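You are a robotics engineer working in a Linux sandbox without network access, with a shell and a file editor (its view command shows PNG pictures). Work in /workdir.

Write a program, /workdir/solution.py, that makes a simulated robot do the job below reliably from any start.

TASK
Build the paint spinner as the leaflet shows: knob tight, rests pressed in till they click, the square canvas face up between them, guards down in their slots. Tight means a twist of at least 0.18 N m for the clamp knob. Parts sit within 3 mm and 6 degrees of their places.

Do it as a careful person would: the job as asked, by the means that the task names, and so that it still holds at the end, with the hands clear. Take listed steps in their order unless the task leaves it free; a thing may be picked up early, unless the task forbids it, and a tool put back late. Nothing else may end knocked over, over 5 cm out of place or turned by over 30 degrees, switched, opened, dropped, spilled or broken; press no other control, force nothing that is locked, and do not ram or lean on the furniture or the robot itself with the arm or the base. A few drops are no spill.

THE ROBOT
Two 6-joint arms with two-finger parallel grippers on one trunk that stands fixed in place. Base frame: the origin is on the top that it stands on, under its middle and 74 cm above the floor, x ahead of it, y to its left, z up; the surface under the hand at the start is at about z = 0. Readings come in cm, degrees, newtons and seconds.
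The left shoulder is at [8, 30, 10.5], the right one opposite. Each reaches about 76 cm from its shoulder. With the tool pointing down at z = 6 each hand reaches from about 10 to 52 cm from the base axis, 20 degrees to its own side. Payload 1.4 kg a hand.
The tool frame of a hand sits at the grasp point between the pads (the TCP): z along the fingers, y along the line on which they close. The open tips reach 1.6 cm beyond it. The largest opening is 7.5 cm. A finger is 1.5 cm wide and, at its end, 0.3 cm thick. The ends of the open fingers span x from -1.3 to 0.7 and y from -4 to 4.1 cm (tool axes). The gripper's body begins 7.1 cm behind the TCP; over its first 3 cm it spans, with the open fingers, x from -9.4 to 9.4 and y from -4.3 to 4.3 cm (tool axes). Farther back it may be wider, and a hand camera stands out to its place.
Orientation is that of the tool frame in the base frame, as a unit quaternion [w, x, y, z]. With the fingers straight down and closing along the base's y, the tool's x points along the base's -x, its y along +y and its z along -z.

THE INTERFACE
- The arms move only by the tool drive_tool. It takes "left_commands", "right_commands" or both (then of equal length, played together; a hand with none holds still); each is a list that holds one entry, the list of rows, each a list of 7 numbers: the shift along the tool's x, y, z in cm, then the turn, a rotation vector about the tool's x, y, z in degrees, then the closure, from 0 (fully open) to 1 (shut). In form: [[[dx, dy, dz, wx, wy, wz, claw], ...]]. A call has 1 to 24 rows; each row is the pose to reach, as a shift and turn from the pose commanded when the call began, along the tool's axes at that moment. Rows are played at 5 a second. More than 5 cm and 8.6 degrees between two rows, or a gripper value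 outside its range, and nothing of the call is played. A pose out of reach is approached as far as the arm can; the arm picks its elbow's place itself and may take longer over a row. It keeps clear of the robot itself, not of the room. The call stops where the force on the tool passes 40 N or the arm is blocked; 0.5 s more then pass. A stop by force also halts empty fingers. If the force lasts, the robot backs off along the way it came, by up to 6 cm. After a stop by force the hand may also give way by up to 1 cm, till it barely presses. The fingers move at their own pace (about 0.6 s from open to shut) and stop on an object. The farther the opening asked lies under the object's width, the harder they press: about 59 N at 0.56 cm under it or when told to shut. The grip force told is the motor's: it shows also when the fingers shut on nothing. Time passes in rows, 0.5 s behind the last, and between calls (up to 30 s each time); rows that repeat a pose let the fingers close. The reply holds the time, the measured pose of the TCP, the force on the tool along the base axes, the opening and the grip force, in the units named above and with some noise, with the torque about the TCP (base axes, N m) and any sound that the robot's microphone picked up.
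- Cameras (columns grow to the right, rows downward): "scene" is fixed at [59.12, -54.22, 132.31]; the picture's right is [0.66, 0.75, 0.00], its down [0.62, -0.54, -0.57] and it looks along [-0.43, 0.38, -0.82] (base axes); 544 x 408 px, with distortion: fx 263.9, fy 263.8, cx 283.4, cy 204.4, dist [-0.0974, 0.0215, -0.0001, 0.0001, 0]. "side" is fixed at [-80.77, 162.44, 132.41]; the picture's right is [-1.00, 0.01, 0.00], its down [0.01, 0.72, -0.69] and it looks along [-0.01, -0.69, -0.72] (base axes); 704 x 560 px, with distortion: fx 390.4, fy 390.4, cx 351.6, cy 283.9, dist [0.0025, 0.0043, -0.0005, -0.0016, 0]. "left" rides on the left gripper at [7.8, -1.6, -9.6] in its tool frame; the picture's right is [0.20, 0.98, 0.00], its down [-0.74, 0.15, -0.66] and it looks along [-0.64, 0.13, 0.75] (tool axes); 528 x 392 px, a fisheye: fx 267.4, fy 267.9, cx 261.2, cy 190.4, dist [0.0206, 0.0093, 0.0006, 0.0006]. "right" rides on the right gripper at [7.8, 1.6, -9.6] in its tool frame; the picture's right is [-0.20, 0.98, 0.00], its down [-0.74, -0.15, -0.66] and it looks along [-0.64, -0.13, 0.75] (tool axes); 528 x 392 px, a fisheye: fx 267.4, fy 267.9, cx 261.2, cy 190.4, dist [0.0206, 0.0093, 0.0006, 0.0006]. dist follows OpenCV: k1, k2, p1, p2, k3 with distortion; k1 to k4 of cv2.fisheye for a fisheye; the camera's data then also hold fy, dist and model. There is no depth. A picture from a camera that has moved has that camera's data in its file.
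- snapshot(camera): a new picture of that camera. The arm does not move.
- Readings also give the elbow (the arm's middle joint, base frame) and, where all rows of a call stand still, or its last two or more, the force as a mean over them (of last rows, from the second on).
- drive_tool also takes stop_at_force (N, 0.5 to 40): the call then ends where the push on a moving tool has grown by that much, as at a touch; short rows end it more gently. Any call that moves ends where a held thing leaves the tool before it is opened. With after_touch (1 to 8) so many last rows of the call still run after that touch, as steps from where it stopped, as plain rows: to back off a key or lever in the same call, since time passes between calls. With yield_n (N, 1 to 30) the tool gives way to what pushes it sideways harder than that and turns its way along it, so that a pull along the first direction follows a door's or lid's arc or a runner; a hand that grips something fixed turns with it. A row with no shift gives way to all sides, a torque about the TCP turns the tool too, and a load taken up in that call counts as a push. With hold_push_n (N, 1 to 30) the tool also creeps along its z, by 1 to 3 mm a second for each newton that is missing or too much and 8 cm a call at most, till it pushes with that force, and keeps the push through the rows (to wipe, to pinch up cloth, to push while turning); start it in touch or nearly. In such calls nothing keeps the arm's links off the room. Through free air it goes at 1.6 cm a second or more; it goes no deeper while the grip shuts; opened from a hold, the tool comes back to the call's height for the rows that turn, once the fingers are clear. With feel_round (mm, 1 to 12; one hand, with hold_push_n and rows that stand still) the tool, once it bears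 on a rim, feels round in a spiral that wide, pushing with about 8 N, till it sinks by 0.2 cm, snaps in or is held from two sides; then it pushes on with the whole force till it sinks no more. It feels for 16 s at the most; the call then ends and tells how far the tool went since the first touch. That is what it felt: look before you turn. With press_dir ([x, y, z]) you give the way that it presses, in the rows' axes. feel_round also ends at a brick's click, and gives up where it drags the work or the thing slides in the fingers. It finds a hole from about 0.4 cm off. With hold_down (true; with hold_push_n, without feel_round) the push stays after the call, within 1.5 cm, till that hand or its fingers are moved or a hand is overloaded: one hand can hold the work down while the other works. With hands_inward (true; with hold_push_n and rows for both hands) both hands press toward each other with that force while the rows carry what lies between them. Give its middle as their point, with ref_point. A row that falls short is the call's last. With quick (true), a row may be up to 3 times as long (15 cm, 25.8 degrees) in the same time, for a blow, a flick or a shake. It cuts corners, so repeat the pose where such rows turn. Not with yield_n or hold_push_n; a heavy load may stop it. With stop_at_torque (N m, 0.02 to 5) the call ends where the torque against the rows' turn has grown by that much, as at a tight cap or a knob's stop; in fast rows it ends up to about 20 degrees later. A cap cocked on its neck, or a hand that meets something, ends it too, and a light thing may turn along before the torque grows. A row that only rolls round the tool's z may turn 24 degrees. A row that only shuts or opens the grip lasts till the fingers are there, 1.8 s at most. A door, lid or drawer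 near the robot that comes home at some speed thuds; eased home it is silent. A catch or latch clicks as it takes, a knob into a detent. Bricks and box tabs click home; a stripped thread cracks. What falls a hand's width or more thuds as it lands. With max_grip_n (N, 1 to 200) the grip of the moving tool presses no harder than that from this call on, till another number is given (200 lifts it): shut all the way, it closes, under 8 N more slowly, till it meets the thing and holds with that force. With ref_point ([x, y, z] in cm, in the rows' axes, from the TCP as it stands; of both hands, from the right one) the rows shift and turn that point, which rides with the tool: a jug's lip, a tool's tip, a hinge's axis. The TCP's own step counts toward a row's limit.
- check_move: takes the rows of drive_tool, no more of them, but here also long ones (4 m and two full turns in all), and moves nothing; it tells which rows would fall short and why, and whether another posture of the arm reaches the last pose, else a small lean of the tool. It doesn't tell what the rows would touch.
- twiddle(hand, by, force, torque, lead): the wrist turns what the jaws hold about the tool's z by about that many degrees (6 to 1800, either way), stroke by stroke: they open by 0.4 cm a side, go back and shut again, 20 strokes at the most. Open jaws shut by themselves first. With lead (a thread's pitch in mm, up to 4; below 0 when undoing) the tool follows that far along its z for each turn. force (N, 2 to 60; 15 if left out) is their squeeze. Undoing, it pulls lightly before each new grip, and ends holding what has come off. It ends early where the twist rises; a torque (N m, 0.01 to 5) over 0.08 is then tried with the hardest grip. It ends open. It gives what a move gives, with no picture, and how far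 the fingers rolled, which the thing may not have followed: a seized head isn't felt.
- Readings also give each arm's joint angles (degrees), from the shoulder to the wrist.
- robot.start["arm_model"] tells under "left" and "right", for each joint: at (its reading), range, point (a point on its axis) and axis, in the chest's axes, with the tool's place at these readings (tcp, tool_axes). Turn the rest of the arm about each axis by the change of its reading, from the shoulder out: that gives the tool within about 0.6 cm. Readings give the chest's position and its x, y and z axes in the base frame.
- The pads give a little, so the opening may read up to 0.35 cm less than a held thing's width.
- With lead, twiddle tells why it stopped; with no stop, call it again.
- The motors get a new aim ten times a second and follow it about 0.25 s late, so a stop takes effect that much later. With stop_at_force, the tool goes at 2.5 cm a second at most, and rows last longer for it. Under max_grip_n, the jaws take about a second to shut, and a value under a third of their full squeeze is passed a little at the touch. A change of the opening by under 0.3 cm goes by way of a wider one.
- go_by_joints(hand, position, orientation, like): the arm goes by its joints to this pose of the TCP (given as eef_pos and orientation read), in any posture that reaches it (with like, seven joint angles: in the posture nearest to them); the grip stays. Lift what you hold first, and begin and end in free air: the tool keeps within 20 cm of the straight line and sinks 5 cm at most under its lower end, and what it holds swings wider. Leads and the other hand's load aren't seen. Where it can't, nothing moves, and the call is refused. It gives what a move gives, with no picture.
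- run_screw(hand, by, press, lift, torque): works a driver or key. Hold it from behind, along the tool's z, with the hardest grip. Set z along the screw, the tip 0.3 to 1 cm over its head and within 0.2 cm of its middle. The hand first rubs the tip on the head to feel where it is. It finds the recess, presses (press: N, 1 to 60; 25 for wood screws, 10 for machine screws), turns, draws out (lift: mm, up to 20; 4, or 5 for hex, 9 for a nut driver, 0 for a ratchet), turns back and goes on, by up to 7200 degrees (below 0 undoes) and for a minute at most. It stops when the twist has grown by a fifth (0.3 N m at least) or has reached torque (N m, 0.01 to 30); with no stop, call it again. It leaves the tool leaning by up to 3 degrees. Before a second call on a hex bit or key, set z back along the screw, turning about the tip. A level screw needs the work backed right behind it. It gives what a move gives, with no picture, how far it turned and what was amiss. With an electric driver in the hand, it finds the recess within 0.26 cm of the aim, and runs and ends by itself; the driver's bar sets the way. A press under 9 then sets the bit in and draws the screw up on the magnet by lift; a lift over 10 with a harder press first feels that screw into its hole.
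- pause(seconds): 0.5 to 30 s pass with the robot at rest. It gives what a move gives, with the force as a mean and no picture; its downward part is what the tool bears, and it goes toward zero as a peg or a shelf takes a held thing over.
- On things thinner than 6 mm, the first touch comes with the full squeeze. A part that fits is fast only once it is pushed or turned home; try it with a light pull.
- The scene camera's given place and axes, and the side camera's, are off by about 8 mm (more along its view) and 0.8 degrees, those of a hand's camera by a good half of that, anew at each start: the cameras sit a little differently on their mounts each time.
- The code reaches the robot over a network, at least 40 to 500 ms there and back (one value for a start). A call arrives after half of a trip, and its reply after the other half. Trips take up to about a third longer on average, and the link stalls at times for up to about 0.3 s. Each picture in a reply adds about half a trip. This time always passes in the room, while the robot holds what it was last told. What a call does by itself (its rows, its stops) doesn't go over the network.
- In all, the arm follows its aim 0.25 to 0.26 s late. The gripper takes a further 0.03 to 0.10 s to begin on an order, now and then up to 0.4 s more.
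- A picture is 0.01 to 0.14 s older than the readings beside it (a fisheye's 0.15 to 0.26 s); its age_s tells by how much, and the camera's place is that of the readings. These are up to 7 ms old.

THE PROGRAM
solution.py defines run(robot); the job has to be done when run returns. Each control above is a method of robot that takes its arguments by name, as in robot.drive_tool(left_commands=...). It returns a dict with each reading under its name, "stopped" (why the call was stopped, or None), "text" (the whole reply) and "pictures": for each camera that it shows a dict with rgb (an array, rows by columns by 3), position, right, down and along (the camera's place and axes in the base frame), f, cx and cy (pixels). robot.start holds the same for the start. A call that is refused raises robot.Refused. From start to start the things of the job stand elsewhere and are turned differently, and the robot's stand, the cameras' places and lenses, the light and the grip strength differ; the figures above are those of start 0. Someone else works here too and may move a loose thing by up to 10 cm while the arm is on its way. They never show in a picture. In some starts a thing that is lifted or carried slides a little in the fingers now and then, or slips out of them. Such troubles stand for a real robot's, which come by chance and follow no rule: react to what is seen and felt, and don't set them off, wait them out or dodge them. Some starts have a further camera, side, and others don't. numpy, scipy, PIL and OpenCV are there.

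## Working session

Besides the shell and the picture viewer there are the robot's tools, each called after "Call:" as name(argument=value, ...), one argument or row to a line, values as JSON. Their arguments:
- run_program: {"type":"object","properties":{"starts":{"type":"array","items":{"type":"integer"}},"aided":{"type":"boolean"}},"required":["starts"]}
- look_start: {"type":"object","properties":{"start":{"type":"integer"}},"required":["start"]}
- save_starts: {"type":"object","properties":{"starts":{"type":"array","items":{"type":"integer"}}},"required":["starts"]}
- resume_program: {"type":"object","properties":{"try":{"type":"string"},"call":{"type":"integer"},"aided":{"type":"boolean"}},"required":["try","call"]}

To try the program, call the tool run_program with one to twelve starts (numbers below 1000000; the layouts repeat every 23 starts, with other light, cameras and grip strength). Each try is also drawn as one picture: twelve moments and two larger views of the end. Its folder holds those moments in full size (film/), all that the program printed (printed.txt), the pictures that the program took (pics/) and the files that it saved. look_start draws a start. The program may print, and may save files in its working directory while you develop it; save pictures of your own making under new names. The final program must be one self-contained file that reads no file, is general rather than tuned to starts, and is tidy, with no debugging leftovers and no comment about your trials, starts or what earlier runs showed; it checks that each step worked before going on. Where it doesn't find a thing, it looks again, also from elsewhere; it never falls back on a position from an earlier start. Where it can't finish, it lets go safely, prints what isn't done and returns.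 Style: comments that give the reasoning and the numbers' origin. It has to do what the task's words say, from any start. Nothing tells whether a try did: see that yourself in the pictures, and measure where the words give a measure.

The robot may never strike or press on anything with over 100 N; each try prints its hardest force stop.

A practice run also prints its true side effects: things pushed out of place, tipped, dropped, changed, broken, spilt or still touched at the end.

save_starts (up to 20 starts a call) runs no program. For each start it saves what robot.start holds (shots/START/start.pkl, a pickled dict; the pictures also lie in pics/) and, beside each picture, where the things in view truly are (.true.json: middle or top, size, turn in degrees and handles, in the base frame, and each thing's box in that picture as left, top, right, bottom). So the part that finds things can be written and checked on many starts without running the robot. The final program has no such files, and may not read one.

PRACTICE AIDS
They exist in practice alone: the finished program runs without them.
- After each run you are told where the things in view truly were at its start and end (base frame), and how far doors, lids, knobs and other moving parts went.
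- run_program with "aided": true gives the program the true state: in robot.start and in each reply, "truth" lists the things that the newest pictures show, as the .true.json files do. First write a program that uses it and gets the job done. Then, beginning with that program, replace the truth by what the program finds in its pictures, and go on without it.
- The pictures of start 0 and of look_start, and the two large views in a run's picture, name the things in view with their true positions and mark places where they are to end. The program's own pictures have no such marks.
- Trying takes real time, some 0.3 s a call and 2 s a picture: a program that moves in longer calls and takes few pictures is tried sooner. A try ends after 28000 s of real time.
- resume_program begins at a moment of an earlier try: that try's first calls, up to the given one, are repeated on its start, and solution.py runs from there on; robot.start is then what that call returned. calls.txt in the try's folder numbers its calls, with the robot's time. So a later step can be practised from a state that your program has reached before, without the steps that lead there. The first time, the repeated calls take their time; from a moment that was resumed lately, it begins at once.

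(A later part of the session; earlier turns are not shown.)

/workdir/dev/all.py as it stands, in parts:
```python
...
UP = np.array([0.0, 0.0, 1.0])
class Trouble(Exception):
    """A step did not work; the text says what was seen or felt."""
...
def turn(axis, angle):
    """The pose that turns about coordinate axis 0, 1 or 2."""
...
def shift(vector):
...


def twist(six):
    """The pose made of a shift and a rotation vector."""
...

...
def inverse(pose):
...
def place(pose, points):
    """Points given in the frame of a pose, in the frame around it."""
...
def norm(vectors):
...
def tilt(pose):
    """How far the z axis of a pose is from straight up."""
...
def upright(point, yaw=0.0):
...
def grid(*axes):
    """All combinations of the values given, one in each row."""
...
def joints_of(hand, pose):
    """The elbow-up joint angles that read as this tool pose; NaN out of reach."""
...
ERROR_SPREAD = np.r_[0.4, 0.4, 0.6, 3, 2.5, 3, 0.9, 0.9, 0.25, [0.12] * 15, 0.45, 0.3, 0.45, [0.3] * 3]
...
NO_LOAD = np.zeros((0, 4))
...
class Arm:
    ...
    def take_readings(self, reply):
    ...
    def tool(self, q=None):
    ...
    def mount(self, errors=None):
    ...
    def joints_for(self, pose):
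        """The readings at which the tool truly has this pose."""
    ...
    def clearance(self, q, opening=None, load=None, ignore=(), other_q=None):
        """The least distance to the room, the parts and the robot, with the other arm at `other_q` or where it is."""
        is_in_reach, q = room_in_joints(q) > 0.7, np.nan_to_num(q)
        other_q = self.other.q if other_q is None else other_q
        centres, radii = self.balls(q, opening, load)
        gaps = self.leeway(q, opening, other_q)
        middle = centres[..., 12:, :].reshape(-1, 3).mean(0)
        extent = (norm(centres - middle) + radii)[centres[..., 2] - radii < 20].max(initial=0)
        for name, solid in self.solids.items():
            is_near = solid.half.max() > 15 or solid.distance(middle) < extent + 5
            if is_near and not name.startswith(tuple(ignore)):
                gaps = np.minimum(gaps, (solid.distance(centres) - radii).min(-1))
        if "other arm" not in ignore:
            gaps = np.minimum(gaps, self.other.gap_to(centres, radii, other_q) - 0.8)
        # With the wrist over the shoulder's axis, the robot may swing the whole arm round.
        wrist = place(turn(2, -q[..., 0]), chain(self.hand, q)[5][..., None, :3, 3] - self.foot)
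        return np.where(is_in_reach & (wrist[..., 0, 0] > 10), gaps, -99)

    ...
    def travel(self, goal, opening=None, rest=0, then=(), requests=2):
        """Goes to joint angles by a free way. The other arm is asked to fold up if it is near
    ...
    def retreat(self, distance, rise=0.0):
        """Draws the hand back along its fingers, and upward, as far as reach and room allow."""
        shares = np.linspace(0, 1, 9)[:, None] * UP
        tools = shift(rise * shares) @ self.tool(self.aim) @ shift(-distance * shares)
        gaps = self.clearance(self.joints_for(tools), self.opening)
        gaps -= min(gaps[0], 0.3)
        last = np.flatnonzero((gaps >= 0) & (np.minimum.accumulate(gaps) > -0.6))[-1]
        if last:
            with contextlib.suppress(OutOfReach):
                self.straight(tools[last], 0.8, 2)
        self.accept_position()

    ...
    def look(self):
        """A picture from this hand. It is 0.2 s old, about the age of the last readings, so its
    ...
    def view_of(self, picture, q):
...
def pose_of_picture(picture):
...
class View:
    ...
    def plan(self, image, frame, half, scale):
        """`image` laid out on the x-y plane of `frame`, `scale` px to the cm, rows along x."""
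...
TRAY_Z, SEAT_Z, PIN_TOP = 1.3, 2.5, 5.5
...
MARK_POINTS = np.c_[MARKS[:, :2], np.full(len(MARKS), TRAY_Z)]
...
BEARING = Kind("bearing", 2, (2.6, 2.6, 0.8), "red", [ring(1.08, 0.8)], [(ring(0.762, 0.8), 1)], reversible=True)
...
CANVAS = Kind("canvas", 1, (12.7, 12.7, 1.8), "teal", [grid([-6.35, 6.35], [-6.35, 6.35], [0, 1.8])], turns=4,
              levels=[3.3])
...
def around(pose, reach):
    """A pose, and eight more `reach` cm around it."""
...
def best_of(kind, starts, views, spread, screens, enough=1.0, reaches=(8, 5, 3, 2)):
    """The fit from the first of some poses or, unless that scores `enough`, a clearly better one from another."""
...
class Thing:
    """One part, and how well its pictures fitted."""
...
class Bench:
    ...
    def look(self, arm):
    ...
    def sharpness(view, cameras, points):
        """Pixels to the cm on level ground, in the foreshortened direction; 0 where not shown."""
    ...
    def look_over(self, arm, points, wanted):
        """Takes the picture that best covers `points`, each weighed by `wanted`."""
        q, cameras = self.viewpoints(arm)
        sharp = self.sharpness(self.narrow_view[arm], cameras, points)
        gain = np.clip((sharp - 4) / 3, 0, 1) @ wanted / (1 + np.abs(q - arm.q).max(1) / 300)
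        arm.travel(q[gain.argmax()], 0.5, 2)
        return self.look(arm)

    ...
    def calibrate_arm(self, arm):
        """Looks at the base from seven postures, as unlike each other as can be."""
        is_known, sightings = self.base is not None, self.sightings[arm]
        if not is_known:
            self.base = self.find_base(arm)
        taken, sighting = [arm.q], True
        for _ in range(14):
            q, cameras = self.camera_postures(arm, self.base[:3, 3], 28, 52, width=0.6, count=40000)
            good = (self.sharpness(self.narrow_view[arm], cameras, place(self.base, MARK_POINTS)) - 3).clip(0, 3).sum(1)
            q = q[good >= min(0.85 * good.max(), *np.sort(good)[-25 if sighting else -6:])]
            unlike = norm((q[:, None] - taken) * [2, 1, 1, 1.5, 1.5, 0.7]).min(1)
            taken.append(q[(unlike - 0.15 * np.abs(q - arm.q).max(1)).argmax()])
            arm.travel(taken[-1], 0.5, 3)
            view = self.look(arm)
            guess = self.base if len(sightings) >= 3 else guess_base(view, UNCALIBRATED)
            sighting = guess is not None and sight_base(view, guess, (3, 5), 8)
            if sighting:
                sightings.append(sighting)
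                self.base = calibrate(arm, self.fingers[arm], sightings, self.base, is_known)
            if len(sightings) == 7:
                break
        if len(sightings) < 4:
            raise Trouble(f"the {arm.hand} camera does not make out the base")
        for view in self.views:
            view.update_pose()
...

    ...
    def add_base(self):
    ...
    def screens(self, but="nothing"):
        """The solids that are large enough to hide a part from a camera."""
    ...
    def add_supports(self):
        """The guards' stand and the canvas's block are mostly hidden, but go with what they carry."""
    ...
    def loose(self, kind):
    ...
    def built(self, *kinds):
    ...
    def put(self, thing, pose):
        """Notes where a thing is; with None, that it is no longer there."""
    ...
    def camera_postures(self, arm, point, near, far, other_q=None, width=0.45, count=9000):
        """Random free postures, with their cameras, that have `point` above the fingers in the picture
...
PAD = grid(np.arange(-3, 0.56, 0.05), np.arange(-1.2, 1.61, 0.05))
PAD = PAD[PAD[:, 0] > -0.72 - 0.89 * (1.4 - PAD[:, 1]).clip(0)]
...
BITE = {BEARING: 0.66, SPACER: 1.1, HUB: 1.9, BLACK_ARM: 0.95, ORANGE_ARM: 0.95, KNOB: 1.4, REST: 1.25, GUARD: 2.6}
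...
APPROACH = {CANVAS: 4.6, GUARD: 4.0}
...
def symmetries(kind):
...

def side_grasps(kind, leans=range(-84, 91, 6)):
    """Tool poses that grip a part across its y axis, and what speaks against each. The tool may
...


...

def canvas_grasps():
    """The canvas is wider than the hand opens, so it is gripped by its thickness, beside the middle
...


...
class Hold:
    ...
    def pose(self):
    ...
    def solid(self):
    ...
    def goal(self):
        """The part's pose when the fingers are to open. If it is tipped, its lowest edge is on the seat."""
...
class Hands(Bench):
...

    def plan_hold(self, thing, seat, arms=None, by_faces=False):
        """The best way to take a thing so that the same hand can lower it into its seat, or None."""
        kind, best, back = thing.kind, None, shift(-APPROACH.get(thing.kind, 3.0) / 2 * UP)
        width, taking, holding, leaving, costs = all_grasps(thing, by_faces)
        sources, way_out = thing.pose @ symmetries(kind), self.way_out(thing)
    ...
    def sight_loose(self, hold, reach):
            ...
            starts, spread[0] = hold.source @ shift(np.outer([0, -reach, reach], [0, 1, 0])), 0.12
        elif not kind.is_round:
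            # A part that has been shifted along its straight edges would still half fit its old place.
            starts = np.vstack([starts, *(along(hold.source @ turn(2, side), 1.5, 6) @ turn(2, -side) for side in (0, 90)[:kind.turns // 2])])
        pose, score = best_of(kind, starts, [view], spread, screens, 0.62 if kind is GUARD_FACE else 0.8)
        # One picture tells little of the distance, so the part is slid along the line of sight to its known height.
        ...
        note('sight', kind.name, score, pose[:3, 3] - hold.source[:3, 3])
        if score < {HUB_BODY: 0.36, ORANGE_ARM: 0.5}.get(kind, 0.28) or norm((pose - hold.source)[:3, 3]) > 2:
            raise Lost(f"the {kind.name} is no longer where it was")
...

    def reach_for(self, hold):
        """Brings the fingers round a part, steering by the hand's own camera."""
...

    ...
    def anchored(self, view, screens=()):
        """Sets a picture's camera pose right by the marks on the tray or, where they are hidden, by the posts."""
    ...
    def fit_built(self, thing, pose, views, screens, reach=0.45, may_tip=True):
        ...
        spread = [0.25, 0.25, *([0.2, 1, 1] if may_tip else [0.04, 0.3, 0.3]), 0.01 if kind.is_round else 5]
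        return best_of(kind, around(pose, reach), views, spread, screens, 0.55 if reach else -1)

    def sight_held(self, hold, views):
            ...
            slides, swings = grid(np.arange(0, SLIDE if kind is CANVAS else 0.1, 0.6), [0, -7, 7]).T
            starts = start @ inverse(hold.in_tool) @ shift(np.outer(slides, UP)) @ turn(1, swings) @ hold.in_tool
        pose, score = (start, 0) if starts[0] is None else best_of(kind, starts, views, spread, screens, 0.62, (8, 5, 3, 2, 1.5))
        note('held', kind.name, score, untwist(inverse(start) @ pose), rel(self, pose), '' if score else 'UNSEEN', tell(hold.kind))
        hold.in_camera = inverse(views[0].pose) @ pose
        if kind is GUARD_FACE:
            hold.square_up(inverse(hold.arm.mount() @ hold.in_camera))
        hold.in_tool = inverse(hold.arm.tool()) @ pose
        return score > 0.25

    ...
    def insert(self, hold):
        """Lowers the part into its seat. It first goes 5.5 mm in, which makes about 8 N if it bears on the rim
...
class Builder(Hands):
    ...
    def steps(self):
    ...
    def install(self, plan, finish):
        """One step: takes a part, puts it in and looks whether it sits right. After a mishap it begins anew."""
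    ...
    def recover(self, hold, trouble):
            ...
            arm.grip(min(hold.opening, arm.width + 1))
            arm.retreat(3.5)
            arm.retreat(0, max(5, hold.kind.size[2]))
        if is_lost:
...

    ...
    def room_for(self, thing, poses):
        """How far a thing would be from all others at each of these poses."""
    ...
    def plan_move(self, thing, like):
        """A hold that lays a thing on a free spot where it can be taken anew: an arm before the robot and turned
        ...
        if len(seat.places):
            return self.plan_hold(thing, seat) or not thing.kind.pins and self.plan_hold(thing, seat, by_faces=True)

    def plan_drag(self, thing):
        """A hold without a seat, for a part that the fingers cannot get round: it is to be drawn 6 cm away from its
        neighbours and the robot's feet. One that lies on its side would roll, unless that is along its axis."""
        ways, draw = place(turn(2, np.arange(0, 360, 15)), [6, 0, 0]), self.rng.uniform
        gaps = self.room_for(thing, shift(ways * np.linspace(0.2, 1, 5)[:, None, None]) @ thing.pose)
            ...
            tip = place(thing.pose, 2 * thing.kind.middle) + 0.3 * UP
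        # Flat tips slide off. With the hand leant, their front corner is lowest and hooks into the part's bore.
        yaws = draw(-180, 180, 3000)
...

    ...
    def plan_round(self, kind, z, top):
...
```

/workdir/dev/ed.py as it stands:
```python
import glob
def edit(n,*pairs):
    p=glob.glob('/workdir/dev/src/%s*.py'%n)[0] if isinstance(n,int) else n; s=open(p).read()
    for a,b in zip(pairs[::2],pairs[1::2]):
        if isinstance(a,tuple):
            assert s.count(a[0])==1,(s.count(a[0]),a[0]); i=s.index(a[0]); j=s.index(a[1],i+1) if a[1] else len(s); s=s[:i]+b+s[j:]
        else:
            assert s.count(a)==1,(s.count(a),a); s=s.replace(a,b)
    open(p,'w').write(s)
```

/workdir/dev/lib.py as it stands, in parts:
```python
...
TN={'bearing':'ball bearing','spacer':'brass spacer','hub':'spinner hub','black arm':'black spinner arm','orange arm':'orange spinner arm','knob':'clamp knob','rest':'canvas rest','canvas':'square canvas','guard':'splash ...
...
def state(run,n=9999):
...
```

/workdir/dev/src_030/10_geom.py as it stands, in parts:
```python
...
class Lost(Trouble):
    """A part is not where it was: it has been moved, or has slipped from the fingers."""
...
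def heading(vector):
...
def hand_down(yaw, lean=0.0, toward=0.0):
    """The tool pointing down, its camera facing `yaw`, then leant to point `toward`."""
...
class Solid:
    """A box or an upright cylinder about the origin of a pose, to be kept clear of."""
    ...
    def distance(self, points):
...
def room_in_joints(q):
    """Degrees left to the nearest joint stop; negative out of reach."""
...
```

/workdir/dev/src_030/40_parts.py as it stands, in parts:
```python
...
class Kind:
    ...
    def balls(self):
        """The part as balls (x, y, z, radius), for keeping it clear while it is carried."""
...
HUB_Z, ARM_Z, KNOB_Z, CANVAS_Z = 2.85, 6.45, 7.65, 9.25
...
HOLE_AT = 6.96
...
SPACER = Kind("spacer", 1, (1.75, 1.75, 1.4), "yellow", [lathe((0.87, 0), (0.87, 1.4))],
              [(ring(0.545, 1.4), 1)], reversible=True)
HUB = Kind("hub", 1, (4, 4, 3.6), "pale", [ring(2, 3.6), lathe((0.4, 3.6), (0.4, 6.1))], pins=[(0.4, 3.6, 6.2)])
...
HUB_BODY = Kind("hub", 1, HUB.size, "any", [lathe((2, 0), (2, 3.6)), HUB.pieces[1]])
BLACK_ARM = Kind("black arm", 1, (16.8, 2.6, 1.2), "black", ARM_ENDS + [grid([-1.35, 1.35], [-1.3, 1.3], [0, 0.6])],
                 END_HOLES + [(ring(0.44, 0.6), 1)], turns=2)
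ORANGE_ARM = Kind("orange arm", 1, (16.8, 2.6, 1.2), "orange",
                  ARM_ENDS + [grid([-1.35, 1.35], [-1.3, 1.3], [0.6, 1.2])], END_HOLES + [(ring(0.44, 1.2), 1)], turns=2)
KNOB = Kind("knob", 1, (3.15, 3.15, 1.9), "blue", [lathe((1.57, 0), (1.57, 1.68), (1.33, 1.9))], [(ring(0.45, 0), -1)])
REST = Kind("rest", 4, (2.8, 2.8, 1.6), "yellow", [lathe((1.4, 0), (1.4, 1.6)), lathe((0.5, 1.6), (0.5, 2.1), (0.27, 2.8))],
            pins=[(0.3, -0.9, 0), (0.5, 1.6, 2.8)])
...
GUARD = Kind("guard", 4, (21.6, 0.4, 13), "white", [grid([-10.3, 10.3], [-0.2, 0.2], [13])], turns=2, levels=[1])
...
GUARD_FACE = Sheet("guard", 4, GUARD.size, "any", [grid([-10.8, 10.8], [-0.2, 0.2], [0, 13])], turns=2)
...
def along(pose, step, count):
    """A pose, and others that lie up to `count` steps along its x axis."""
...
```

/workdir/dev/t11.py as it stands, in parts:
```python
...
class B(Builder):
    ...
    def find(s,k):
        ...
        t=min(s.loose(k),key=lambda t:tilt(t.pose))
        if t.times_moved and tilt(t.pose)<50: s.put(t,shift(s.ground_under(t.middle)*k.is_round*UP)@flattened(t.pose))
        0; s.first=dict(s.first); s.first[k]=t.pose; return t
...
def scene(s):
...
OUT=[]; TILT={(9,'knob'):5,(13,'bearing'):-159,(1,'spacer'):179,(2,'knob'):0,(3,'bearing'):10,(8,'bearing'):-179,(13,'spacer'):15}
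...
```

```bash
cd /workdir/dev && cat >> lib.py <<'EOF'
def noted(pat,regex):
    "yields (run, n, match, bench, log, views(n-1,n), true(kind)) for notes that match; bench = last checkpoint with the arms as read then"
    import re
    for f in sorted(glob.glob('/workdir/runs/%s/notes.txt'%pat)):
        run=f.split('/')[3]; M=list(re.finditer(r'\[(\d+) \d+s\] '+regex,open(f).read()))
        if not M: continue
        L=pickle.load(open('/workdir/runs/%s/log.pkl'%run,'rb'))
        for m in M:
            n=int(m[1]); b=state(run,n-2); b.text=m.string[:m.start()]
            def view(i):
                r=[x[2] for x in L[:i] if x[0]=='drive_tool' and 'text' in x[2]][-1]
                for a in b.arms: a.take_readings(r); a.opening=a.width
                arm=b.left if L[i][1]['camera']=='left' else b.right; p=L[i][2]['pictures'][arm.hand]; p=dict(p,rgb=cv2.imdecode(p['rgb'],1))
                return arm.view_of(p,joints_of(arm.hand,pose_of_picture(p)@inverse(arm.read_mount)))
            tb=[t for x in L[:n+1] for t in (x[2].get('truth') or []) if t['name']=='spinner base'][-1]; W=b.base@inverse(upright([*tb['centre'][:2],0],tb['yaw']+90))
            def true(k): return [(place(W,np.array(t['centre'])),t['tilt']) for t in L[n][2].get('truth') or [] if t['name']==TN[k.name]]
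            yield run[9:],n,m,b,(lambda c=2:[view(i) for i in [i for i in range(n+1) if L[i][0]=='snapshot'][-c:]]),true
EOF
cat > t70.py <<'EOF'
exec(open('lib.py').read())
import lib,re
lib.note=note=lambda *a:0
part=sys.argv[1]
if part=='0':
  for run,n,m,b,views,true in noted('0[23][90]*',r'confirm bearing \d+ (\S+) \(\S+ \S+ (4\.\S+)'):
    V=[b.anchored(v) for v in views()]; home=b.base@shift(4.7*UP); S=[*b.arms,*b.screens()]; t=time.time()
    P,s=best_of(BEARING,around(home,.45),V,[.25,.25,.2,1,1,.01],S,.55)
    st=np.vstack([[P],home@shift(.7*UP)@turn(2,np.arange(0,360,45))@turn(1,25)@shift(-.4*UP)])
    Q,s2=best_of(BEARING,st,V,[.25,.25,.2,6,6,.01],S,.8)
    print(run,'%.2f|%.2f t%d'%(s,s2,tilt(Q)),end='; ',flush=True)
else:
  cam=None
  for run,n,m,b,views,true in noted('0[23][890]*',r'held canvas'):
    V=[b.anchored(v) for v in views()]; arm=V[0].arm; S=b.screens('canvas')+[arm]
    txt=b.text[b.text.rindex('== canvas'):]; vec=[np.array(x.split(),float) for x in re.findall(r' \[([-\d\. ]+)\]',txt)]
    if 'held canvas' not in txt:
        _,T,H,_,_=canvas_grasps(); c=norm(T[:,:3,2]-vec[0])+norm(T[:,:3,3]-vec[1])+(T[:,2,1]*arm.tool()[2,1]<0); k=c.argmin()
        off=np.array(re.search(r'gripped \S+ \[([^]]*)\]',txt)[1].split(),float)*[1,0,1,0,1,0]; it=inverse(H[k]@twist(off)); cam=[inverse(arm.mount())@it]*2
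    out=[]
    for j in (0,1):
        start=V[0].pose@cam[j]; across=np.abs(it[1,:3]); sp=np.r_[0.25-0.12*across,1+3*across]
        sl,sw=grid(np.arange(0,2,.6),[0,-7,7]).T; st=start@inverse(it)@shift(np.outer(sl,UP))@turn(1,sw)@it
        if j: st=[best_of(CANVAS,st,V[1:],3*sp,S,.7,(12,8,5,3))[0]]
        P,s=best_of(CANVAS,st,V,sp,S,.62,(8,5,3,2,1.5)); cam=list(cam); cam[j]=inverse(V[0].pose)@P
        e=place(P,CANVAS.middle)-true(CANVAS)[0][0]; out.append('%.2f e%.2f'%(s,norm(e[:2])))
    print(run,*out,end='; ',flush=True)
EOF
time (python3 t70.py 0 > /tmp/o0 2>&1 & python3 t70.py 1 > /tmp/o1 2>&1; wait); cat /tmp/o0; echo; cat /tmp/o1
```

```text
142 0.82|0.85 t1; 143 0.75|0.76 t0; 146 0.59|0.59 t1; 147 0.88|0.72 t1; 149 0.38|0.37 t1; 149 0.74|0.76 t1; 151 0.64|0.66 t2; 152 0.69|0.71 t1; 154 0.68|0.71 t4; 155 0.62|0.64 t2; 159 0.88|0.87 t0; 160 0.64|0.65 t0; 161 0.82|0.82 t0; 167 0.48|0.48 t1; 170 0.66|0.68 t1; 172 0.42|0.50 t4; 172 0.55|0.55 t0; 174 0.78|0.81 t2; 175 0.64|0.69 t3; 177 0.68|0.56 t8; 179 0.77|0.81 t2; 180 0.44|0.66 t22; 183 0.65|0.65 t0; 
116 0.84 e0.03 0.83 e0.02; 116 0.78 e0.02 0.79 e0.01; 117 0.72 e0.25 0.73 e0.24; 117 0.82 e0.31 0.81 e0.20; 118 0.82 e0.09 0.82 e0.09; 118 0.83 e0.15 0.83 e0.17; 120 0.82 e0.06 0.81 e0.06; 120 0.82 e0.05 0.82 e0.06; 123 0.62 e0.11 0.61 e0.39; 123 0.61 e0.04 0.61 e0.52; 126 0.88 e0.15 0.88 e0.12; 126 0.90 e0.22 0.90 e0.18; 129 0.72 e0.10 0.51 e0.49; 129 0.78 e0.10 0.74 e0.24; 131 0.73 e0.11 0.73 e0.11; 131 0.73 e0.07 0.73 e0.08; 135 0.65 e0.05 0.65 e0.03; 135 0.64 e0.01 0.80 e0.01; 137 0.79 e0.19 0.79 e0.18; 137 0.80 e0.04 0.79 e0.03; 142 0.81 e0.02 0.81 e0.02; 142 0.72 e0.02 0.74 e0.05; 143 0.85 e0.05 0.86 e0.05; 143 0.84 e0.03 0.86 e0.04; 146 0.79 e0.10 0.79 e0.10; 146 0.77 e0.12 0.77 e0.12; 147 0.77 e0.05 0.77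 e0.04; 147 0.81 e0.09 0.83 e0.15; 149 0.91 e0.13 0.91 e0.17; 149 0.91 e0.13 0.89 e0.14; 152 0.68 e0.52 0.71 e0.18; 152 0.72 e0.18 0.74 e0.07; 155 0.78 e0.12 0.79 e0.10; 155 0.83 e0.09 0.84 e0.09; 159 0.74 e0.15 0.74 e0.13; 159 0.75 e0.15 0.76 e0.14; 161 0.74 e0.18 0.61 e1.23; 161 0.73 e0.14 0.61 e1.17; 167 0.73 e0.10 0.73 e0.09; 167 0.83 e0.10 0.81 e0.05; 170 0.75 e0.03 0.75 e0.02; 170 0.82 e0.02 0.81 e0.02; 174 0.73 e0.14 0.57 e0.99; 174 0.74 e0.10 0.61 e1.10; 175 0.54 e0.93 0.73 e0.10; 175 0.73 e0.10 0.73 e0.11; 179 0.73 e0.15 0.73 e0.13; 179 0.77 e0.08 0.77 e0.08; 183 0.66 e0.14 0.56 e0.84; 183 0.69 e0.06 0.70 e0.09; 
real	0m20.303s
user	0m30.795s
sys	0m2.166s
```

```bash
cd /workdir/dev && cat > /tmp/e4.py <<'EOF'
from ed import edit
edit(20,
'''                gaps = np.minimum(gaps, (solid.distance(centres) - radii).min(-1))
        if "other arm"''','''                gaps = np.minimum(gaps, (solid.distance(centres) - radii)[..., 1:].min(-1))
        if "other arm"''',
'''        """The least distance to the room, the parts and the robot, with the other arm at `other_q` or where it is."""''',
'''        """The least distance to the room, the parts and the robot, with the other arm at `other_q` or where it is.
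        The ball at the shoulder never gets far enough to meet a part."""''')
edit(50,
('            q, cameras = self.camera_postures(arm, self.base[:3, 3], 28, 52','            view = self.look(arm)\n            guess = self.base if'),
'''            with contextlib.suppress(OutOfReach, ValueError):
                q, cameras = self.camera_postures(arm, self.base[:3, 3], 28, 52, width=0.6, count=40000)
                good = (self.sharpness(self.narrow_view[arm], cameras, place(self.base, MARK_POINTS)) - 3).clip(0, 3).sum(1)
                q = q[good >= min(0.85 * good.max(), *np.sort(good)[-25 if sighting else -6:])]
                unlike = norm((q[:, None] - taken) * [2, 1, 1, 1.5, 1.5, 0.7]).min(1)
                taken.append(q[(unlike - 0.15 * np.abs(q - arm.q).max(1)).argmax()])
                arm.travel(taken[-1], 0.5, 3)
''',
'''        arm.travel(q[gain.argmax()], 0.5, 2)
        return self.look(arm)''','''        with contextlib.suppress(OutOfReach):
            arm.travel(q[gain.argmax()], 0.5, 2)
        return self.look(arm)''')
edit(60,
('def side_grasps(','def canvas_grasps('),
'''def side_grasps(kind, leans=range(-84, 91, 6), is_makeshift=False):
    """Tool poses that grip a part across its y axis, and what speaks against each. The tool may
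    lean about that axis, since the wrist's stop rules out an upright tool far from the shoulder."""
    options, (_, width, top), bite = [], kind.size, BITE[kind]
    # An arm is held beside its notch, where the other arm is to lie, best with the notch in view.
    places = {0: 0} if kind.is_round else {3: 0, 4.5: 0.4, 6.2: 1, 7.5: 2, -3.4: 1.5, -5.5: 2, -7.4: 3}
    if kind is GUARD:
        places = {x: (x / 7) ** 2 for x in np.arange(-9.6, 9.7, 1.6)}
    elif is_makeshift and kind.pins:
        width, top, bite = 2 * kind.pins[-1][0], kind.pins[-1][2], 1.1
    elif is_makeshift:
        places, bite = {8.3: 0, -8.3: 0}, 0.7
    # The less the tool leans, the more steeply its camera looks on a rest, and the better it tells its place.
    best_lean, leeway = {REST: (-6, 22), GUARD: (6, 45)}.get(kind, (6, 22))
    for lean in leans:
        tool = hand_down(0, lean)
        pad = PAD @ tool[:3, [0, 2]].T
        low = pad[:, 2].min()
        offset = [-pad[pad[:, 2] < low + bite, 0].mean(), 0, top - bite - low]
        if kind.is_round and not (is_makeshift or -36 <= lean <= 48):
            offset = kind.middle - place(tool, [-0.15, 0, 1.6 - 0.22 * kind.size[0]])
        options += [(shift([x, 0, 0]) @ shift(offset) @ tool, cost + ((lean - best_lean) / leeway) ** 2)
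                    for x, cost in places.items()]
    tools, costs = map(np.array, zip(*options))
    return width, tools, tools, tools, costs


def face_grasps(kind):
    around, side = grid(range(0, 360, 15), [-90, 90]).T
    tools = shift(kind.middle) @ turn(2, around) @ turn(0, side) @ shift([0.15, 0, -1.1])
    return kind.size[2], tools, tools, tools, np.zeros(len(tools))


def all_grasps(thing, is_makeshift):
    """The width gripped, the tool's poses before the grip, in it and after it, and the costs. A makeshift grasp will
    do to move a part aside: an arm by its very end, hub or rest by the pin on top, a disc on its rim by both faces."""
    kind = thing.kind
    if kind is CANVAS:
        return canvas_grasps()
    if is_makeshift and kind.is_round and not kind.pins:
        return face_grasps(kind)
    return side_grasps(kind, range(-180, 180, 10) if tilt(thing.pose) > 60 else range(-84, 91, 6), is_makeshift)


''',
'arms=None, by_faces=False','arms=None, is_makeshift=False','= all_grasps(thing, by_faces)','= all_grasps(thing, is_makeshift)',
('        elif not kind.is_round:\n            # A part that has been shifted','        pose, score = best_of(kind, starts, [view]'),
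'''        elif kind.turns == 2:
            # An arm that has been shifted lengthwise would still half fit its old place.
            starts = np.vstack([starts, along(hold.source, 1.5, 6)])
''',
('        if score < {HUB_BODY','    def reach_for'),
'''        if score > {HUB_BODY: 0.36, ORANGE_ARM: 0.5}.get(kind, 0.28) and norm((pose - hold.source)[:3, 3]) < 2:
            hold.source = pose
        elif not (kind is GUARD_FACE and hold.thing.bad_grasps):
            # A guard that has just been found again in the same place is merely hard to see from here.
            raise Lost(f"the {kind.name} is no longer where it was")

''',
'''            starts = start @ inverse(hold.in_tool) @ shift(np.outer(slides, UP)) @ turn(1, swings) @ hold.in_tool
        pose, score = (start, 0) if starts[0] is None else best_of(kind, starts, views, spread, screens, 0.62, (8, 5, 3, 2, 1.5))
''','''            starts = start @ inverse(hold.in_tool) @ shift(np.outer(slides, UP)) @ turn(1, swings) @ hold.in_tool
        if kind is CANVAS:
            starts = [*starts, best_of(kind, starts, views[1:], 3 * spread, screens, 0.7, (12, 8, 5, 3))[0]]
        pose, score = start, 0
        if starts[0] is not None:
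            pose, score = best_of(kind, starts, views, spread, screens, 0.72 if kind is CANVAS else 0.62, (8, 5, 3, 2, 1.5))
''',
'''        return best_of(kind, around(pose, reach), views, spread, screens, 0.55 if reach else -1)
''','''        pose, score = best_of(kind, around(pose, reach), views, spread, screens, 0.55 if reach else -1)
        if kind is BEARING:
            # One that has missed the pin's top by a little hangs on it at about 25 degrees.
            cocked = thing.pose @ shift(0.7 * UP) @ turn(2, np.arange(0, 360, 45)) @ turn(1, 25) @ shift(-kind.middle)
            return best_of(kind, [pose, *cocked], views, [0.25, 0.25, 0.2, 6, 6, 0.01], screens, 0.8)
        return pose, score
''')
edit(70,
'''            return self.plan_hold(thing, seat) or not thing.kind.pins and self.plan_hold(thing, seat, by_faces=True)
''','''            usual, makeshift = self.plan_hold(thing, seat), self.plan_hold(thing, seat, is_makeshift=True)
            return makeshift if not usual or makeshift and makeshift.cost + 2 < usual.cost else usual
''',
'            arm.retreat(3.5)\n','            arm.retreat(APPROACH.get(hold.kind, 3.0) + 0.5)\n',
('        ways, draw = place(turn(2, np.arange(0, 360, 15)), [6, 0, 0])','        # Flat tips slide off.'),
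'''        kind, draw, feet = thing.kind, self.rng.uniform, [arm.foot for arm in self.arms]
        if tilt(thing.pose) > 55:
            above = thing.middle + np.outer(np.arange(0, 5, 0.05), UP)
            tip = above[self.solids[thing.name].distance(above) < 0.4][-1]
        elif kind.pins:
            return None
        else:
            bores = place(thing.pose, grid([0] if kind.is_round else [-HOLE_AT, HOLE_AT], [0], kind.size[2:]))
            tip = bores[cdist(bores, feet).min(1).argmax()] + 0.3 * UP
        ways = place(turn(2, np.arange(0, 360, 15)), [6, 0, 0])
        gaps = self.room_for(thing, shift(ways * np.linspace(0.2, 1, 5)[:, None, None]) @ thing.pose)
        way = ways[(gaps.clip(max=2.5).mean(0) + 2 * gaps.min(0).clip(max=0.5) + cdist(tip + ways, feet).min(1).clip(max=14)
                    + 0.4 * np.abs(ways @ thing.pose[:3, 2])).argmax()]
''')
EOF
PYTHONPATH=. python3 /tmp/e4.py; sed -n 240,244p src/40_parts.py; grep -n "^LINKS" -A3 src/10_geom.py; cat two.sh; cat > t71.py <<'EOF'
# planning test with one part shifted by up to 10 cm and calibration errors. usage: t71.py part seed0 count
import sys; sys.path.insert(0,'dev')
import t11; from t11 import *
FOOT=[Solid(shift([5.3,y,0]),[3.6,10,2]) for y in (-30,30)]
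for seed in range(int(sys.argv[2])+int(sys.argv[1]),int(sys.argv[2])+int(sys.argv[3]),2):
    rng=np.random.default_rng(seed); s=seed%23; b=scene(s); OUT.clear()
    sh=shift([*rng.normal(0,.8,2),0]); b.base=sh@b.base; b.add_base()
    for t in list(b.things): b.put(t,sh@t.pose)
    b.add_supports()
    for a in b.arms: a.errors=ERROR_SPREAD*rng.normal(0,.7,30); a.errors[6:8]*=(.3 if a is b.right else 1.8)
    k=rng.choice([0,1,3,4,5,5,6]); name,plan,fin=b.steps()[k]; kind=[BEARING,SPACER,0,HUB,BLACK_ARM,ORANGE_ARM,KNOB][k]
    for kk,z,y in ((BEARING,2.5,0),(SPACER,3.3,0),(BEARING,4.7,0),(HUB,HUB_Z,0),(BLACK_ARM,ARM_Z,rng.uniform(0,180)),(ORANGE_ARM,ARM_Z,0))[:k]:
        t=(b.loose(kk) or [Thing(kk,None,1)])[0]; t.is_built_in=True; b.put(t,b.built(BLACK_ARM)[0].pose@turn(2,90) if kk is ORANGE_ARM else b.base@upright(z*UP,y))
    if not b.loose(kind): continue
    t=b.loose(kind)[0]
    for o in b.loose(kind)[1:]: b.put(o,None)
    if t.pose[2,3]>.5 or tilt(t.pose)>5: continue
    for _ in range(200):
        P=shift(place(turn(2,rng.uniform(0,360)),[rng.uniform(3,10),0,0]))@t.pose; bl=kind.balls()
        if b.room_for(t,P)>.3 and min((f.distance(place(inverse(sh)@P,bl[:,:3]))-bl[:,3]).min() for f in FOOT)>0 and b.solids['tray'].distance(place(P,bl[:,:3])).min()>1: break
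    b.put(t,P); t0=time.time()
    try: b.install(plan,fin)
    except Exception as e: OUT.append('FAILED '+(repr(e) if isinstance(e,Trouble) else traceback.format_exc()[-500:]))
    if len(OUT)>1 or float(OUT[0][1:])>4: print(seed,s,name,P[:2,3].round(1),round(heading(P[:3,0])),*[o[:60] if o[0]=='!' else o for o in OUT],flush=True)
print('end')
EOF
cd ..; time (python3 dev/t71.py 0 0 300 > /tmp/o0 2>&1 & python3 dev/t71.py 1 0 300 > /tmp/o1 2>&1; wait); cat /tmp/o0 /tmp/o1 | cut -c1-260
```

```text
        if fits[0][1] > enough:
            break
    return max(fits, key=lambda fit: fit[1] - 0.05 * min(norm((fit[0] - starts[0])[:3, 3]), 0.8))


167:LINKS = np.array([[6, 0, 10.5], [2, 0, 0], [0, 0, 26.404], [24.5, 0, 6], [0, 0, -7.4], [0, 0, 0]])
168-SHOULDER_Y = 30.0
169-TCP = np.array([4.4, 0, 16.63])
170-Q_MIN = np.array([-148, -88, 2, -88, -88, -118.0])
export OMP_NUM_THREADS=1 OPENBLAS_NUM_THREADS=1; python3 $1 0 $2 > /tmp/a 2>&1 & python3 $1 1 $2 > /tmp/b 2>&1; wait; cat /tmp/a /tmp/b
12 bearing {'name': 'ball bearing', 'centre': [14.0, 10.4, 1.2], 'size': [2.6, 2.6, 0.8], 'yaw': 26.0, 'tilt': 51, 'foot_top_z': [-0.2, 2.7]}
24 1 orange arm [ 14.8 -22.8] -90 l5
28 5 lower bearing [ 35.6 -47. ] 53 r1D r0
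52 6 lower bearing [ 37.2 -49.9] -82 r5
12 bearing {'name': 'ball bearing', 'centre': [14.0, 10.4, 1.2], 'size': [2.6, 2.6, 0.8], 'yaw': 26.0, 'tilt': 51, 'foot_top_z': [-0.2, 2.7]}
78 9 black arm [ 8.8 12.5] -140 l5
12 bearing {'name': 'ball bearing', 'centre': [14.0, 10.4, 1.2], 'size': [2.6, 2.6, 0.8], 'yaw': 26.0, 'tilt': 51, 'foot_top_z': [-0.2, 2.7]}
142 4 black arm [7.6 3.8] 83 r2D r0
12 bearing {'name': 'ball bearing', 'centre': [14.0, 10.4, 1.2], 'size': [2.6, 2.6, 0.8], 'yaw': 26.0, 'tilt': 51, 'foot_top_z': [-0.2, 2.7]}
12 bearing {'name': 'ball bearing', 'centre': [14.0, 10.4, 1.2], 'size': [2.6, 2.6, 0.8], 'yaw': 26.0, 'tilt': 51, 'foot_top_z': [-0.2, 2.7]}
212 5 orange arm [13.7 -0.9] 32 l8
12 bearing {'name': 'ball bearing', 'centre': [14.0, 10.4, 1.2], 'size': [2.6, 2.6, 0.8], 'yaw': 26.0, 'tilt': 51, 'foot_top_z': [-0.2, 2.7]}
264 11 lower bearing [ 20.4 -26.6] -26 r5
12 bearing {'name': 'ball bearing', 'centre': [14.0, 10.4, 1.2], 'size': [2.6, 2.6, 0.8], 'yaw': 26.0, 'tilt': 51, 'foot_top_z': [-0.2, 2.7]}
end
12 bearing {'name': 'ball bearing', 'centre': [14.0, 10.4, 1.2], 'size': [2.6, 2.6, 0.8], 'yaw': 26.0, 'tilt': 51, 'foot_top_z': [-0.2, 2.7]}
73 4 black arm [ 9.4 22.4] 83 l7 r0
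12 bearing {'name': 'ball bearing', 'centre': [14.0, 10.4, 1.2], 'size': [2.6, 2.6, 0.8], 'yaw': 26.0, 'tilt': 51, 'foot_top_z': [-0.2, 2.7]}
99 7 hub [ 12.4 -36.6] 99 r5
115 0 spacer [ 48.1 -49.3] -131 !no hand can take the spacer !no hand can take the spacer !no hand can take the spacer !no hand can take the spacer FAILED Trouble('no hand can take the spacer')
121 6 black arm [7.3 6. ] -70 l6
12 bearing {'name': 'ball bearing', 'centre': [14.0, 10.4, 1.2], 'size': [2.6, 2.6, 0.8], 'yaw': 26.0, 'tilt': 51, 'foot_top_z': [-0.2, 2.7]}
12 bearing {'name': 'ball bearing', 'centre': [14.0, 10.4, 1.2], 'size': [2.6, 2.6, 0.8], 'yaw': 26.0, 'tilt': 51, 'foot_top_z': [-0.2, 2.7]}
193 9 orange arm [ 7.7 -8.8] -111 r4 l1
207 0 spacer [ 48.1 -49.4] -131 !no hand can take the spacer !no hand can take the spacer !no hand can take the spacer !no hand can take the spacer FAILED Trouble('no hand can take the spacer')
12 bearing {'name': 'ball bearing', 'centre': [14.0, 10.4, 1.2], 'size': [2.6, 2.6, 0.8], 'yaw': 26.0, 'tilt': 51, 'foot_top_z': [-0.2, 2.7]}
241 11 orange arm [ 10.8 -15. ] 108 r5
12 bearing {'name': 'ball bearing', 'centre': [14.0, 10.4, 1.2], 'size': [2.6, 2.6, 0.8], 'yaw': 26.0, 'tilt': 51, 'foot_top_z': [-0.2, 2.7]}
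277 1 black arm [  6.4 -11. ] 86 r6D r1
287 11 orange arm [ 11.8 -24.6] 108 r8
297 21 hub [ 21.8 -64.8] 0 r5
end
real	5m6.702s
user	8m36.758s
sys	0m13.214s
```

```bash
cd /workdir/dev && cat > t72.py <<'EOF'
exec(open('lib.py').read())
import lib; lib.note=note=lambda *a:0
def show(b,t,plan):
    for r in (0,1,2):
        t.refusals,t.times_moved,t.is_sure=r,0,True
        try: h=plan(); print(r,h.arm.hand,round(h.cost,1),h.arm.caution,h.taking[:3,2].round(2),h.taking[:3,3].round(1),h.opening,h.seat and h.seat.is_final,h.seat and h.goal[:3,3].round(1))
        except Trouble as e: print(r,e)
b=state('030_start172',310); t=b.loose(ORANGE_ARM)[0]; b.put(t,upright([9.57,-27.07,0],heading(t.pose[:3,0]))); show(b,t,b.plan_orange_arm); print(b.right.errors[:9].round(1))
b=state('030_start180',193); t=b.loose(HUB)[0]; print(t.pose[:3,3],b.right.errors[:9].round(1)); show(b,t,lambda:b.plan_round(HUB,HUB_Z,PIN_TOP))
EOF
python3 t72.py
```

```text
0 right 13.3 -0.5 [-0.59  0.   -0.81] [7.1 0.  2. ] 3.2 True [ 38.7 -27.8   6.5]
1 no hand can take the orange arm
2 no hand can take the orange arm
[ 0.  -0.3 -0.2 -0.3 -0.3 -2.3  0.   0.   0. ]
[ 14.32 -28.04  -0.  ] [ 0.  -0.1 -0.3 -0.7 -0.1  1.7  0.   0.   0. ]
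0 left 8.3 -0.5 [ 0.74  0.   -0.67] [-0.5  0.   3.2] 6.2 True [ 37.6 -12.6   2.8]
1 no hand can take the hub
2 no hand can take the hub
```

```bash
cd /workdir/dev && sed -n '/^def hand_balls/,/^$/p' src/10_geom.py; sed -n '/^def hand_balls/,$p' src/10_geom.py | tail -n +3 | head -0; cat > t73.py <<'EOF'
exec(open('lib.py').read())
import lib; lib.note=note=lambda *a:0
def probe(b,t):
    w,T,_,_,c=all_grasps(t,True); at=((t.pose@symmetries(t.kind))[:,None]@T).reshape(-1,4,4)
    for arm in b.arms:
        arm.caution=0; q=arm.joints_for(at); ok=room_in_joints(q)>2; Q=q[ok]
        if not len(Q): print(arm.hand,'none'); continue
        lee=arm.leeway(Q,w+.6,arm.other.parked); cl=arm.clearance(Q,w+.6,NO_LOAD,['clutter'],arm.other.parked); c2=arm.clearance(Q,w+.6,NO_LOAD,['clutter','other arm'],arm.other.parked)
        for i in np.argsort(-np.minimum(lee,c2+3))[:3]: print(arm.hand,len(Q),at[ok][i][:3,2].round(2),at[ok][i][:3,3].round(1),'lee %.1f cl %.1f w/o other %.1f'%(lee[i],cl[i],c2[i]))
b=state('030_start172',310); t=b.loose(ORANGE_ARM)[0]; b.put(t,upright([9.57,-27.07,0],heading(t.pose[:3,0]))); probe(b,t); print(b.right.parked,b.left.errors[:9].round(1))
b=state('030_start180',193); t=b.loose(HUB)[0]; probe(b,t); print(b.right.parked,b.left.errors[:9].round(1))
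EOF
python3 t73.py
```

```text
def hand_balls(hand, opening):
    """The hand as balls (x, y, z, radius) in the tool frame: the two wedge-shaped fingers (FINGER_EDGES,
    and a heel behind those) at one or several openings, the gripper's body, the camera and the wrist."""
    balls = []
    for z in (1.42, 0.7, -0.2, -1.2, -2.4, -3.6, -4.9, -6):
        r = np.interp(z, [-7, -4.9, -1.2, 1.4], [1.3, 1.2, 0.4, 0.18])
        back = np.interp(z, [-6, -4.9, 1.4], [-9.8, -6.5, -0.75])
        for x in np.linspace(back + r, 0.58 - r, int((0.58 - back) / (0.7 + r)) + 1):
            balls += [(x, s * (width / 2 + r), z, r) for s, width in grid([-1, 1], np.unique(opening))]
    balls += [(x, y, -8.6, 1.6) for x, y in grid([-8, -5.6, -3.2, -0.8], [-2.8, 0, 2.8])]
    y = -1.6 * SIDE[hand]
    balls += [(7.9, y, -9.7, 2.3), (4.6, y / 2, -12.3, 1.5), (1.5, 0, -14, 1.5)]
    balls += [(-4.4, 0, -12, 3.4), (-4.4, 0, -16.6, 4.4)]
    return np.array(balls)

left 23 [ 0.28 -0.82 -0.5 ] [  6.6 -18.4   1.8] lee -2.2 cl -2.5 w/o other -2.5
left 23 [ 0.26 -0.77 -0.59] [  6.7 -18.4   1.9] lee -2.2 cl -2.2 w/o other -2.2
left 23 [ 0.24 -0.7  -0.67] [  6.7 -18.5   2. ] lee -2.3 cl -2.3 w/o other -2.3
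right 66 [-0.19  0.56 -0.81] [ 12.2 -34.8   2.2] lee -0.1 cl -0.1 w/o other -0.1
right 66 [-0.21  0.63 -0.74] [ 12.  -34.4   2.2] lee -0.3 cl -0.4 w/o other -0.4
right 66 [-0.24  0.7  -0.67] [ 12.  -34.2   2.1] lee -0.3 cl -1.5 w/o other -1.5
[-45. -25.  90.  80.   0.   0.] [ 0.9 -0.   0.1 -0.8  2.1  3.4 -0.2 -0.2  0.2]
left 91 [-0.61 -0.61 -0.5 ] [ 14.8 -27.6   6.4] lee 0.4 cl 0.3 w/o other 0.3
left 91 [-0.65 -0.65 -0.41] [ 14.7 -27.6   6.3] lee 0.3 cl 0.3 w/o other 0.3
left 91 [-0.57 -0.57 -0.59] [ 14.8 -27.5   6.5] lee 0.3 cl 0.3 w/o other 0.3
right 333 [-0.48  0.13 -0.87] [ 14.1 -28.    6.8] lee -0.2 cl -0.2 w/o other -0.2
right 333 [-0.39  0.11 -0.91] [ 14.2 -28.    6.8] lee -0.2 cl -0.2 w/o other -0.2
right 333 [-0.3   0.08 -0.95] [ 14.2 -28.    6.8] lee -0.2 cl -0.2 w/o other -0.2
[-36.21 -25.    90.    80.     0.     0.  ] [-0.1 -0.2 -0.3  0.5 -1.2 -1.8  0.1 -0.1 -0.2]
```

```bash
cd /workdir/dev && cat > /tmp/e5.py <<'EOF'
from ed import edit
edit(50,'self.bad_grasps, self.times_moved, self.refusals = [], 0, 0','self.bad_grasps, self.tried = [], []')
edit(60,'straight up, or aslant from under an overhang."""','straight up, or aslant from under an overhang or from beside a shoulder."""',
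'''        return lift * ways[0 if''','''        from_feet = cdist((thing.middle + lift * ways) * [1, 1, 0], [arm.foot for arm in self.arms]).min(1)
        gaps = np.minimum(gaps, 0.35 + (from_feet - 10) / 10)
        return lift * ways[0 if''')
edit(70,'''        hold.thing.refusals += isinstance(trouble, OutOfReach)
''','',
('        direct, drag = functools.partial','        raise Trouble(f"no hand can take the {thing'),
'''        plans = {"direct": lambda: may_go_direct and self.plan_hold(thing, seat), "drag": lambda: self.plan_drag(thing),
                 "move": lambda: self.plan_move(thing, seat.frame @ seat.places[seat.costs.argmin()])}
        fair = (6 if thing.kind.is_round else 12) + 3 * sum(way != "direct" for way in thing.tried)
        fair_move = fair + tilt(thing.pose) / 10
        # How near to itself the robot goes is known to half a cm. Asking for too much only makes it stop short,
        # and then that way is tried with more caution.
        for caution, way, bearable in ((0.3, "direct", fair), (-0.1, "direct", fair), (0.3, "move", fair_move),
                                       (-0.1, "move", fair_move), (0.3, "drag", 9), (-0.2, "drag", 12),
                                       (-0.5, "direct", 99), (-0.5, "move", 99), (-0.5, "drag", 99)):
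            self.left.caution = self.right.caution = caution + 0.5 * thing.tried.count(way)
            hold = plans[way]()
            if hold and hold.cost < bearable:
                thing.is_sure = way == "direct"
                thing.tried.append(way)
                return hold
        # It may lie otherwise than was thought, or another of its kind may lie better.
        thing.is_sure, thing.score, thing.tried = False, 0, []
''','for _ in range(10):\n            hold = None','for _ in range(12):\n            hold = None')
EOF
PYTHONPATH=. python3 /tmp/e5.py; sed -i 's/if t.times_moved and/if "move" in t.tried and/' t11.py; sed -i 's/    for r in (0,1,2):/    t.tried=[]\n    for r in range(6):/; s/t.refusals,t.times_moved,t.is_sure=r,0,True/t.is_sure=True/' t72.py; python3 t72.py; grep -h "== hub" ../runs/024_start88/notes.txt
```

```text
0 right 7.6 -0.1 [-0.59  0.   -0.81] [8.2 0.  2.2] 3.2 False [ 17. -24.   0.]
1 right 12.5 -0.5 [-0.59  0.   -0.81] [7.1 0.  2. ] 3.2 True [ 38.7 -27.8   6.5]
2 no hand can take the orange arm
3 right 7.6 -0.1 [-0.59  0.   -0.81] [8.2 0.  2.2] 3.2 False [ 17. -24.   0.]
4 right 12.5 -0.5 [-0.59  0.   -0.81] [7.1 0.  2. ] 3.2 True [ 38.7 -27.8   6.5]
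5 no hand can take the orange arm
[ 0.  -0.3 -0.2 -0.3 -0.3 -2.3  0.   0.   0. ]
[ 14.32 -28.04  -0.  ] [ 0.  -0.1 -0.3 -0.7 -0.1  1.7  0.   0.   0. ]
0 right 5.1 -0.1 [-0.5   0.   -0.87] [-0.7  0.   3.4] 4.6 False [ 32.7 -17.6   1.3]
1 right 7.1 -0.1 [-0.5   0.   -0.87] [-0.7  0.   3.4] 4.6 True [ 37.6 -12.6   2.8]
2 left 3.8 0.0 [ 0.81  0.   -0.59] [-0.7  0.   6.5] 3.0 False [ 32.7 -17.6   1.3]
3 no hand can take the hub
4 right 5.1 -0.1 [-0.5   0.   -0.87] [-0.7  0.   3.4] 4.6 False [ 32.7 -17.6   1.3]
5 right 7.1 -0.1 [-0.5   0.   -0.87] [-0.7  0.   3.4] 4.6 True [ 37.6 -12.6   2.8]
[207 474s] == hub 117 left 7.35 [ 0.74  0.08 -0.66] [-0.46 -0.19  3.38] 6.2 (0.00 0.00 2.85 t0.0 y-30.0)
```

```bash
cd /workdir/dev && cat > sum.py <<'EOF'
# per run: for each hold: kind, hand, cost, seconds, number of held-sightings / feels, confirm scores
import glob,re,sys
for f in sorted(glob.glob('/workdir/runs/%s*/notes.txt'%sys.argv[1])):
    out=[]; H=None
    for l in open(f):
        m=re.match(r'\[(\d+) (\d+)s\] +(\S+) (.*)',l)
        if not m: continue
        if m[3]=='==':
            g=re.search(r'(left|right) (\S+)',m[4]); H=dict(k=m[4][:3]+g[1][0].upper()+'%.0f'%float(g[2]),t=int(m[2]),h=0,f=0,c=0,n=m[1]); out.append(H)
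        if H:
            H['e']=int(m[2]); H['h']+=m[3]=='held'; H['f']+=m[3]=='felt'; H['c']+=m[3]=='confirm'; H['k']+='!'*(m[3]=='TROUBLE')
    usual={'res':2,'can':2,'gua':4}
    print(f.split('start')[1].split('/')[0],*['%s@%s(%s)'%(H['k'],H['n'],' '.join('%s%d'%(k,H[k]) for k,u in (('h',usual.get(H['k'][:3],3)),('f',H['k'][:3]=='res'),('c',1)) if H[k]>u)) for H in out if '!' in H['k'] or H['h']>usual.get(H['k'][:3],3) or H['c']>1 or H['f']>(H['k'][:3]=='res')])
EOF
python3 sum.py 030; grep -h "held guard" ../runs/030*/notes.txt | grep -c UNSEEN; grep -h "text:" ../runs/030*/notes.txt | sed -E 's/^\[[^]]*\] //; s/[-0-9.]+//g' | cut -c1-110 | sort | uniq -c | sort -rn | head -20
```

```text
161 beaL0!@104() canR6!@608() guaL1@662(h8) guaL2@761(c2) guaL2@833(c2)
167 beaR0@92(f1) beaR0@161(f1) blaR1@225(f1) knoR0@285(h6 f1) resR1@398(h4 f3) resR2!@450() guaL0@653(h6) guaR2@736(c2) guaL3!@784()
168
170 spaR0@140(f1) blaR2@236(f1) oraR1!@264() oraR1@277(h6 f2) resR4@554(h3) guaL4!@787() guaL7!@812() guaL9@835(c2)
172 beaR6!@99() beaR1@207(c2) oraR0!@309() oraR10!!@322() oraR18!!@338() oraR20!!@353() oraR26!!@367()
174 beaR0@113(f1) beaR0!@357() knoR0@504(f1 c2) guaL5@906(h6) guaR1!@965()
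175 beaR0@105(c2) blaR2@254(h6 f2) canR7@648(c3) canL3!!!@697()
177 blaR2@258(h6 f1) canR8!!!@644()
179 blaR0@220(f1) oraR0!@247() knoR3@303(h6 f1 c2)
180 beaR0@165(f1) hubL1!@192() hubL3!@218() hubL4!!!!@251()
183 beaR0@91(f1) oraR1@256(h9 f4) knoR3@325(c2) canR5!@624() canR7!@640() guaR1@785(c2)
16
     55 text: the right tool went since the first touch: [, , ]
     32 text: heard: snap
      5 text: right hand out of reach, approached as far as the arm can: row  (row : the arm would meet the robot's bo
      3 text: left hand out of reach, approached as far as the arm can: row  (row : the arm would meet the other arm; 
      1 text: the right forearm leant on something, up to  N
      1 text: right hand out of reach, approached as far as the arm can: row  (row : the arm is stretched; short by  c
```

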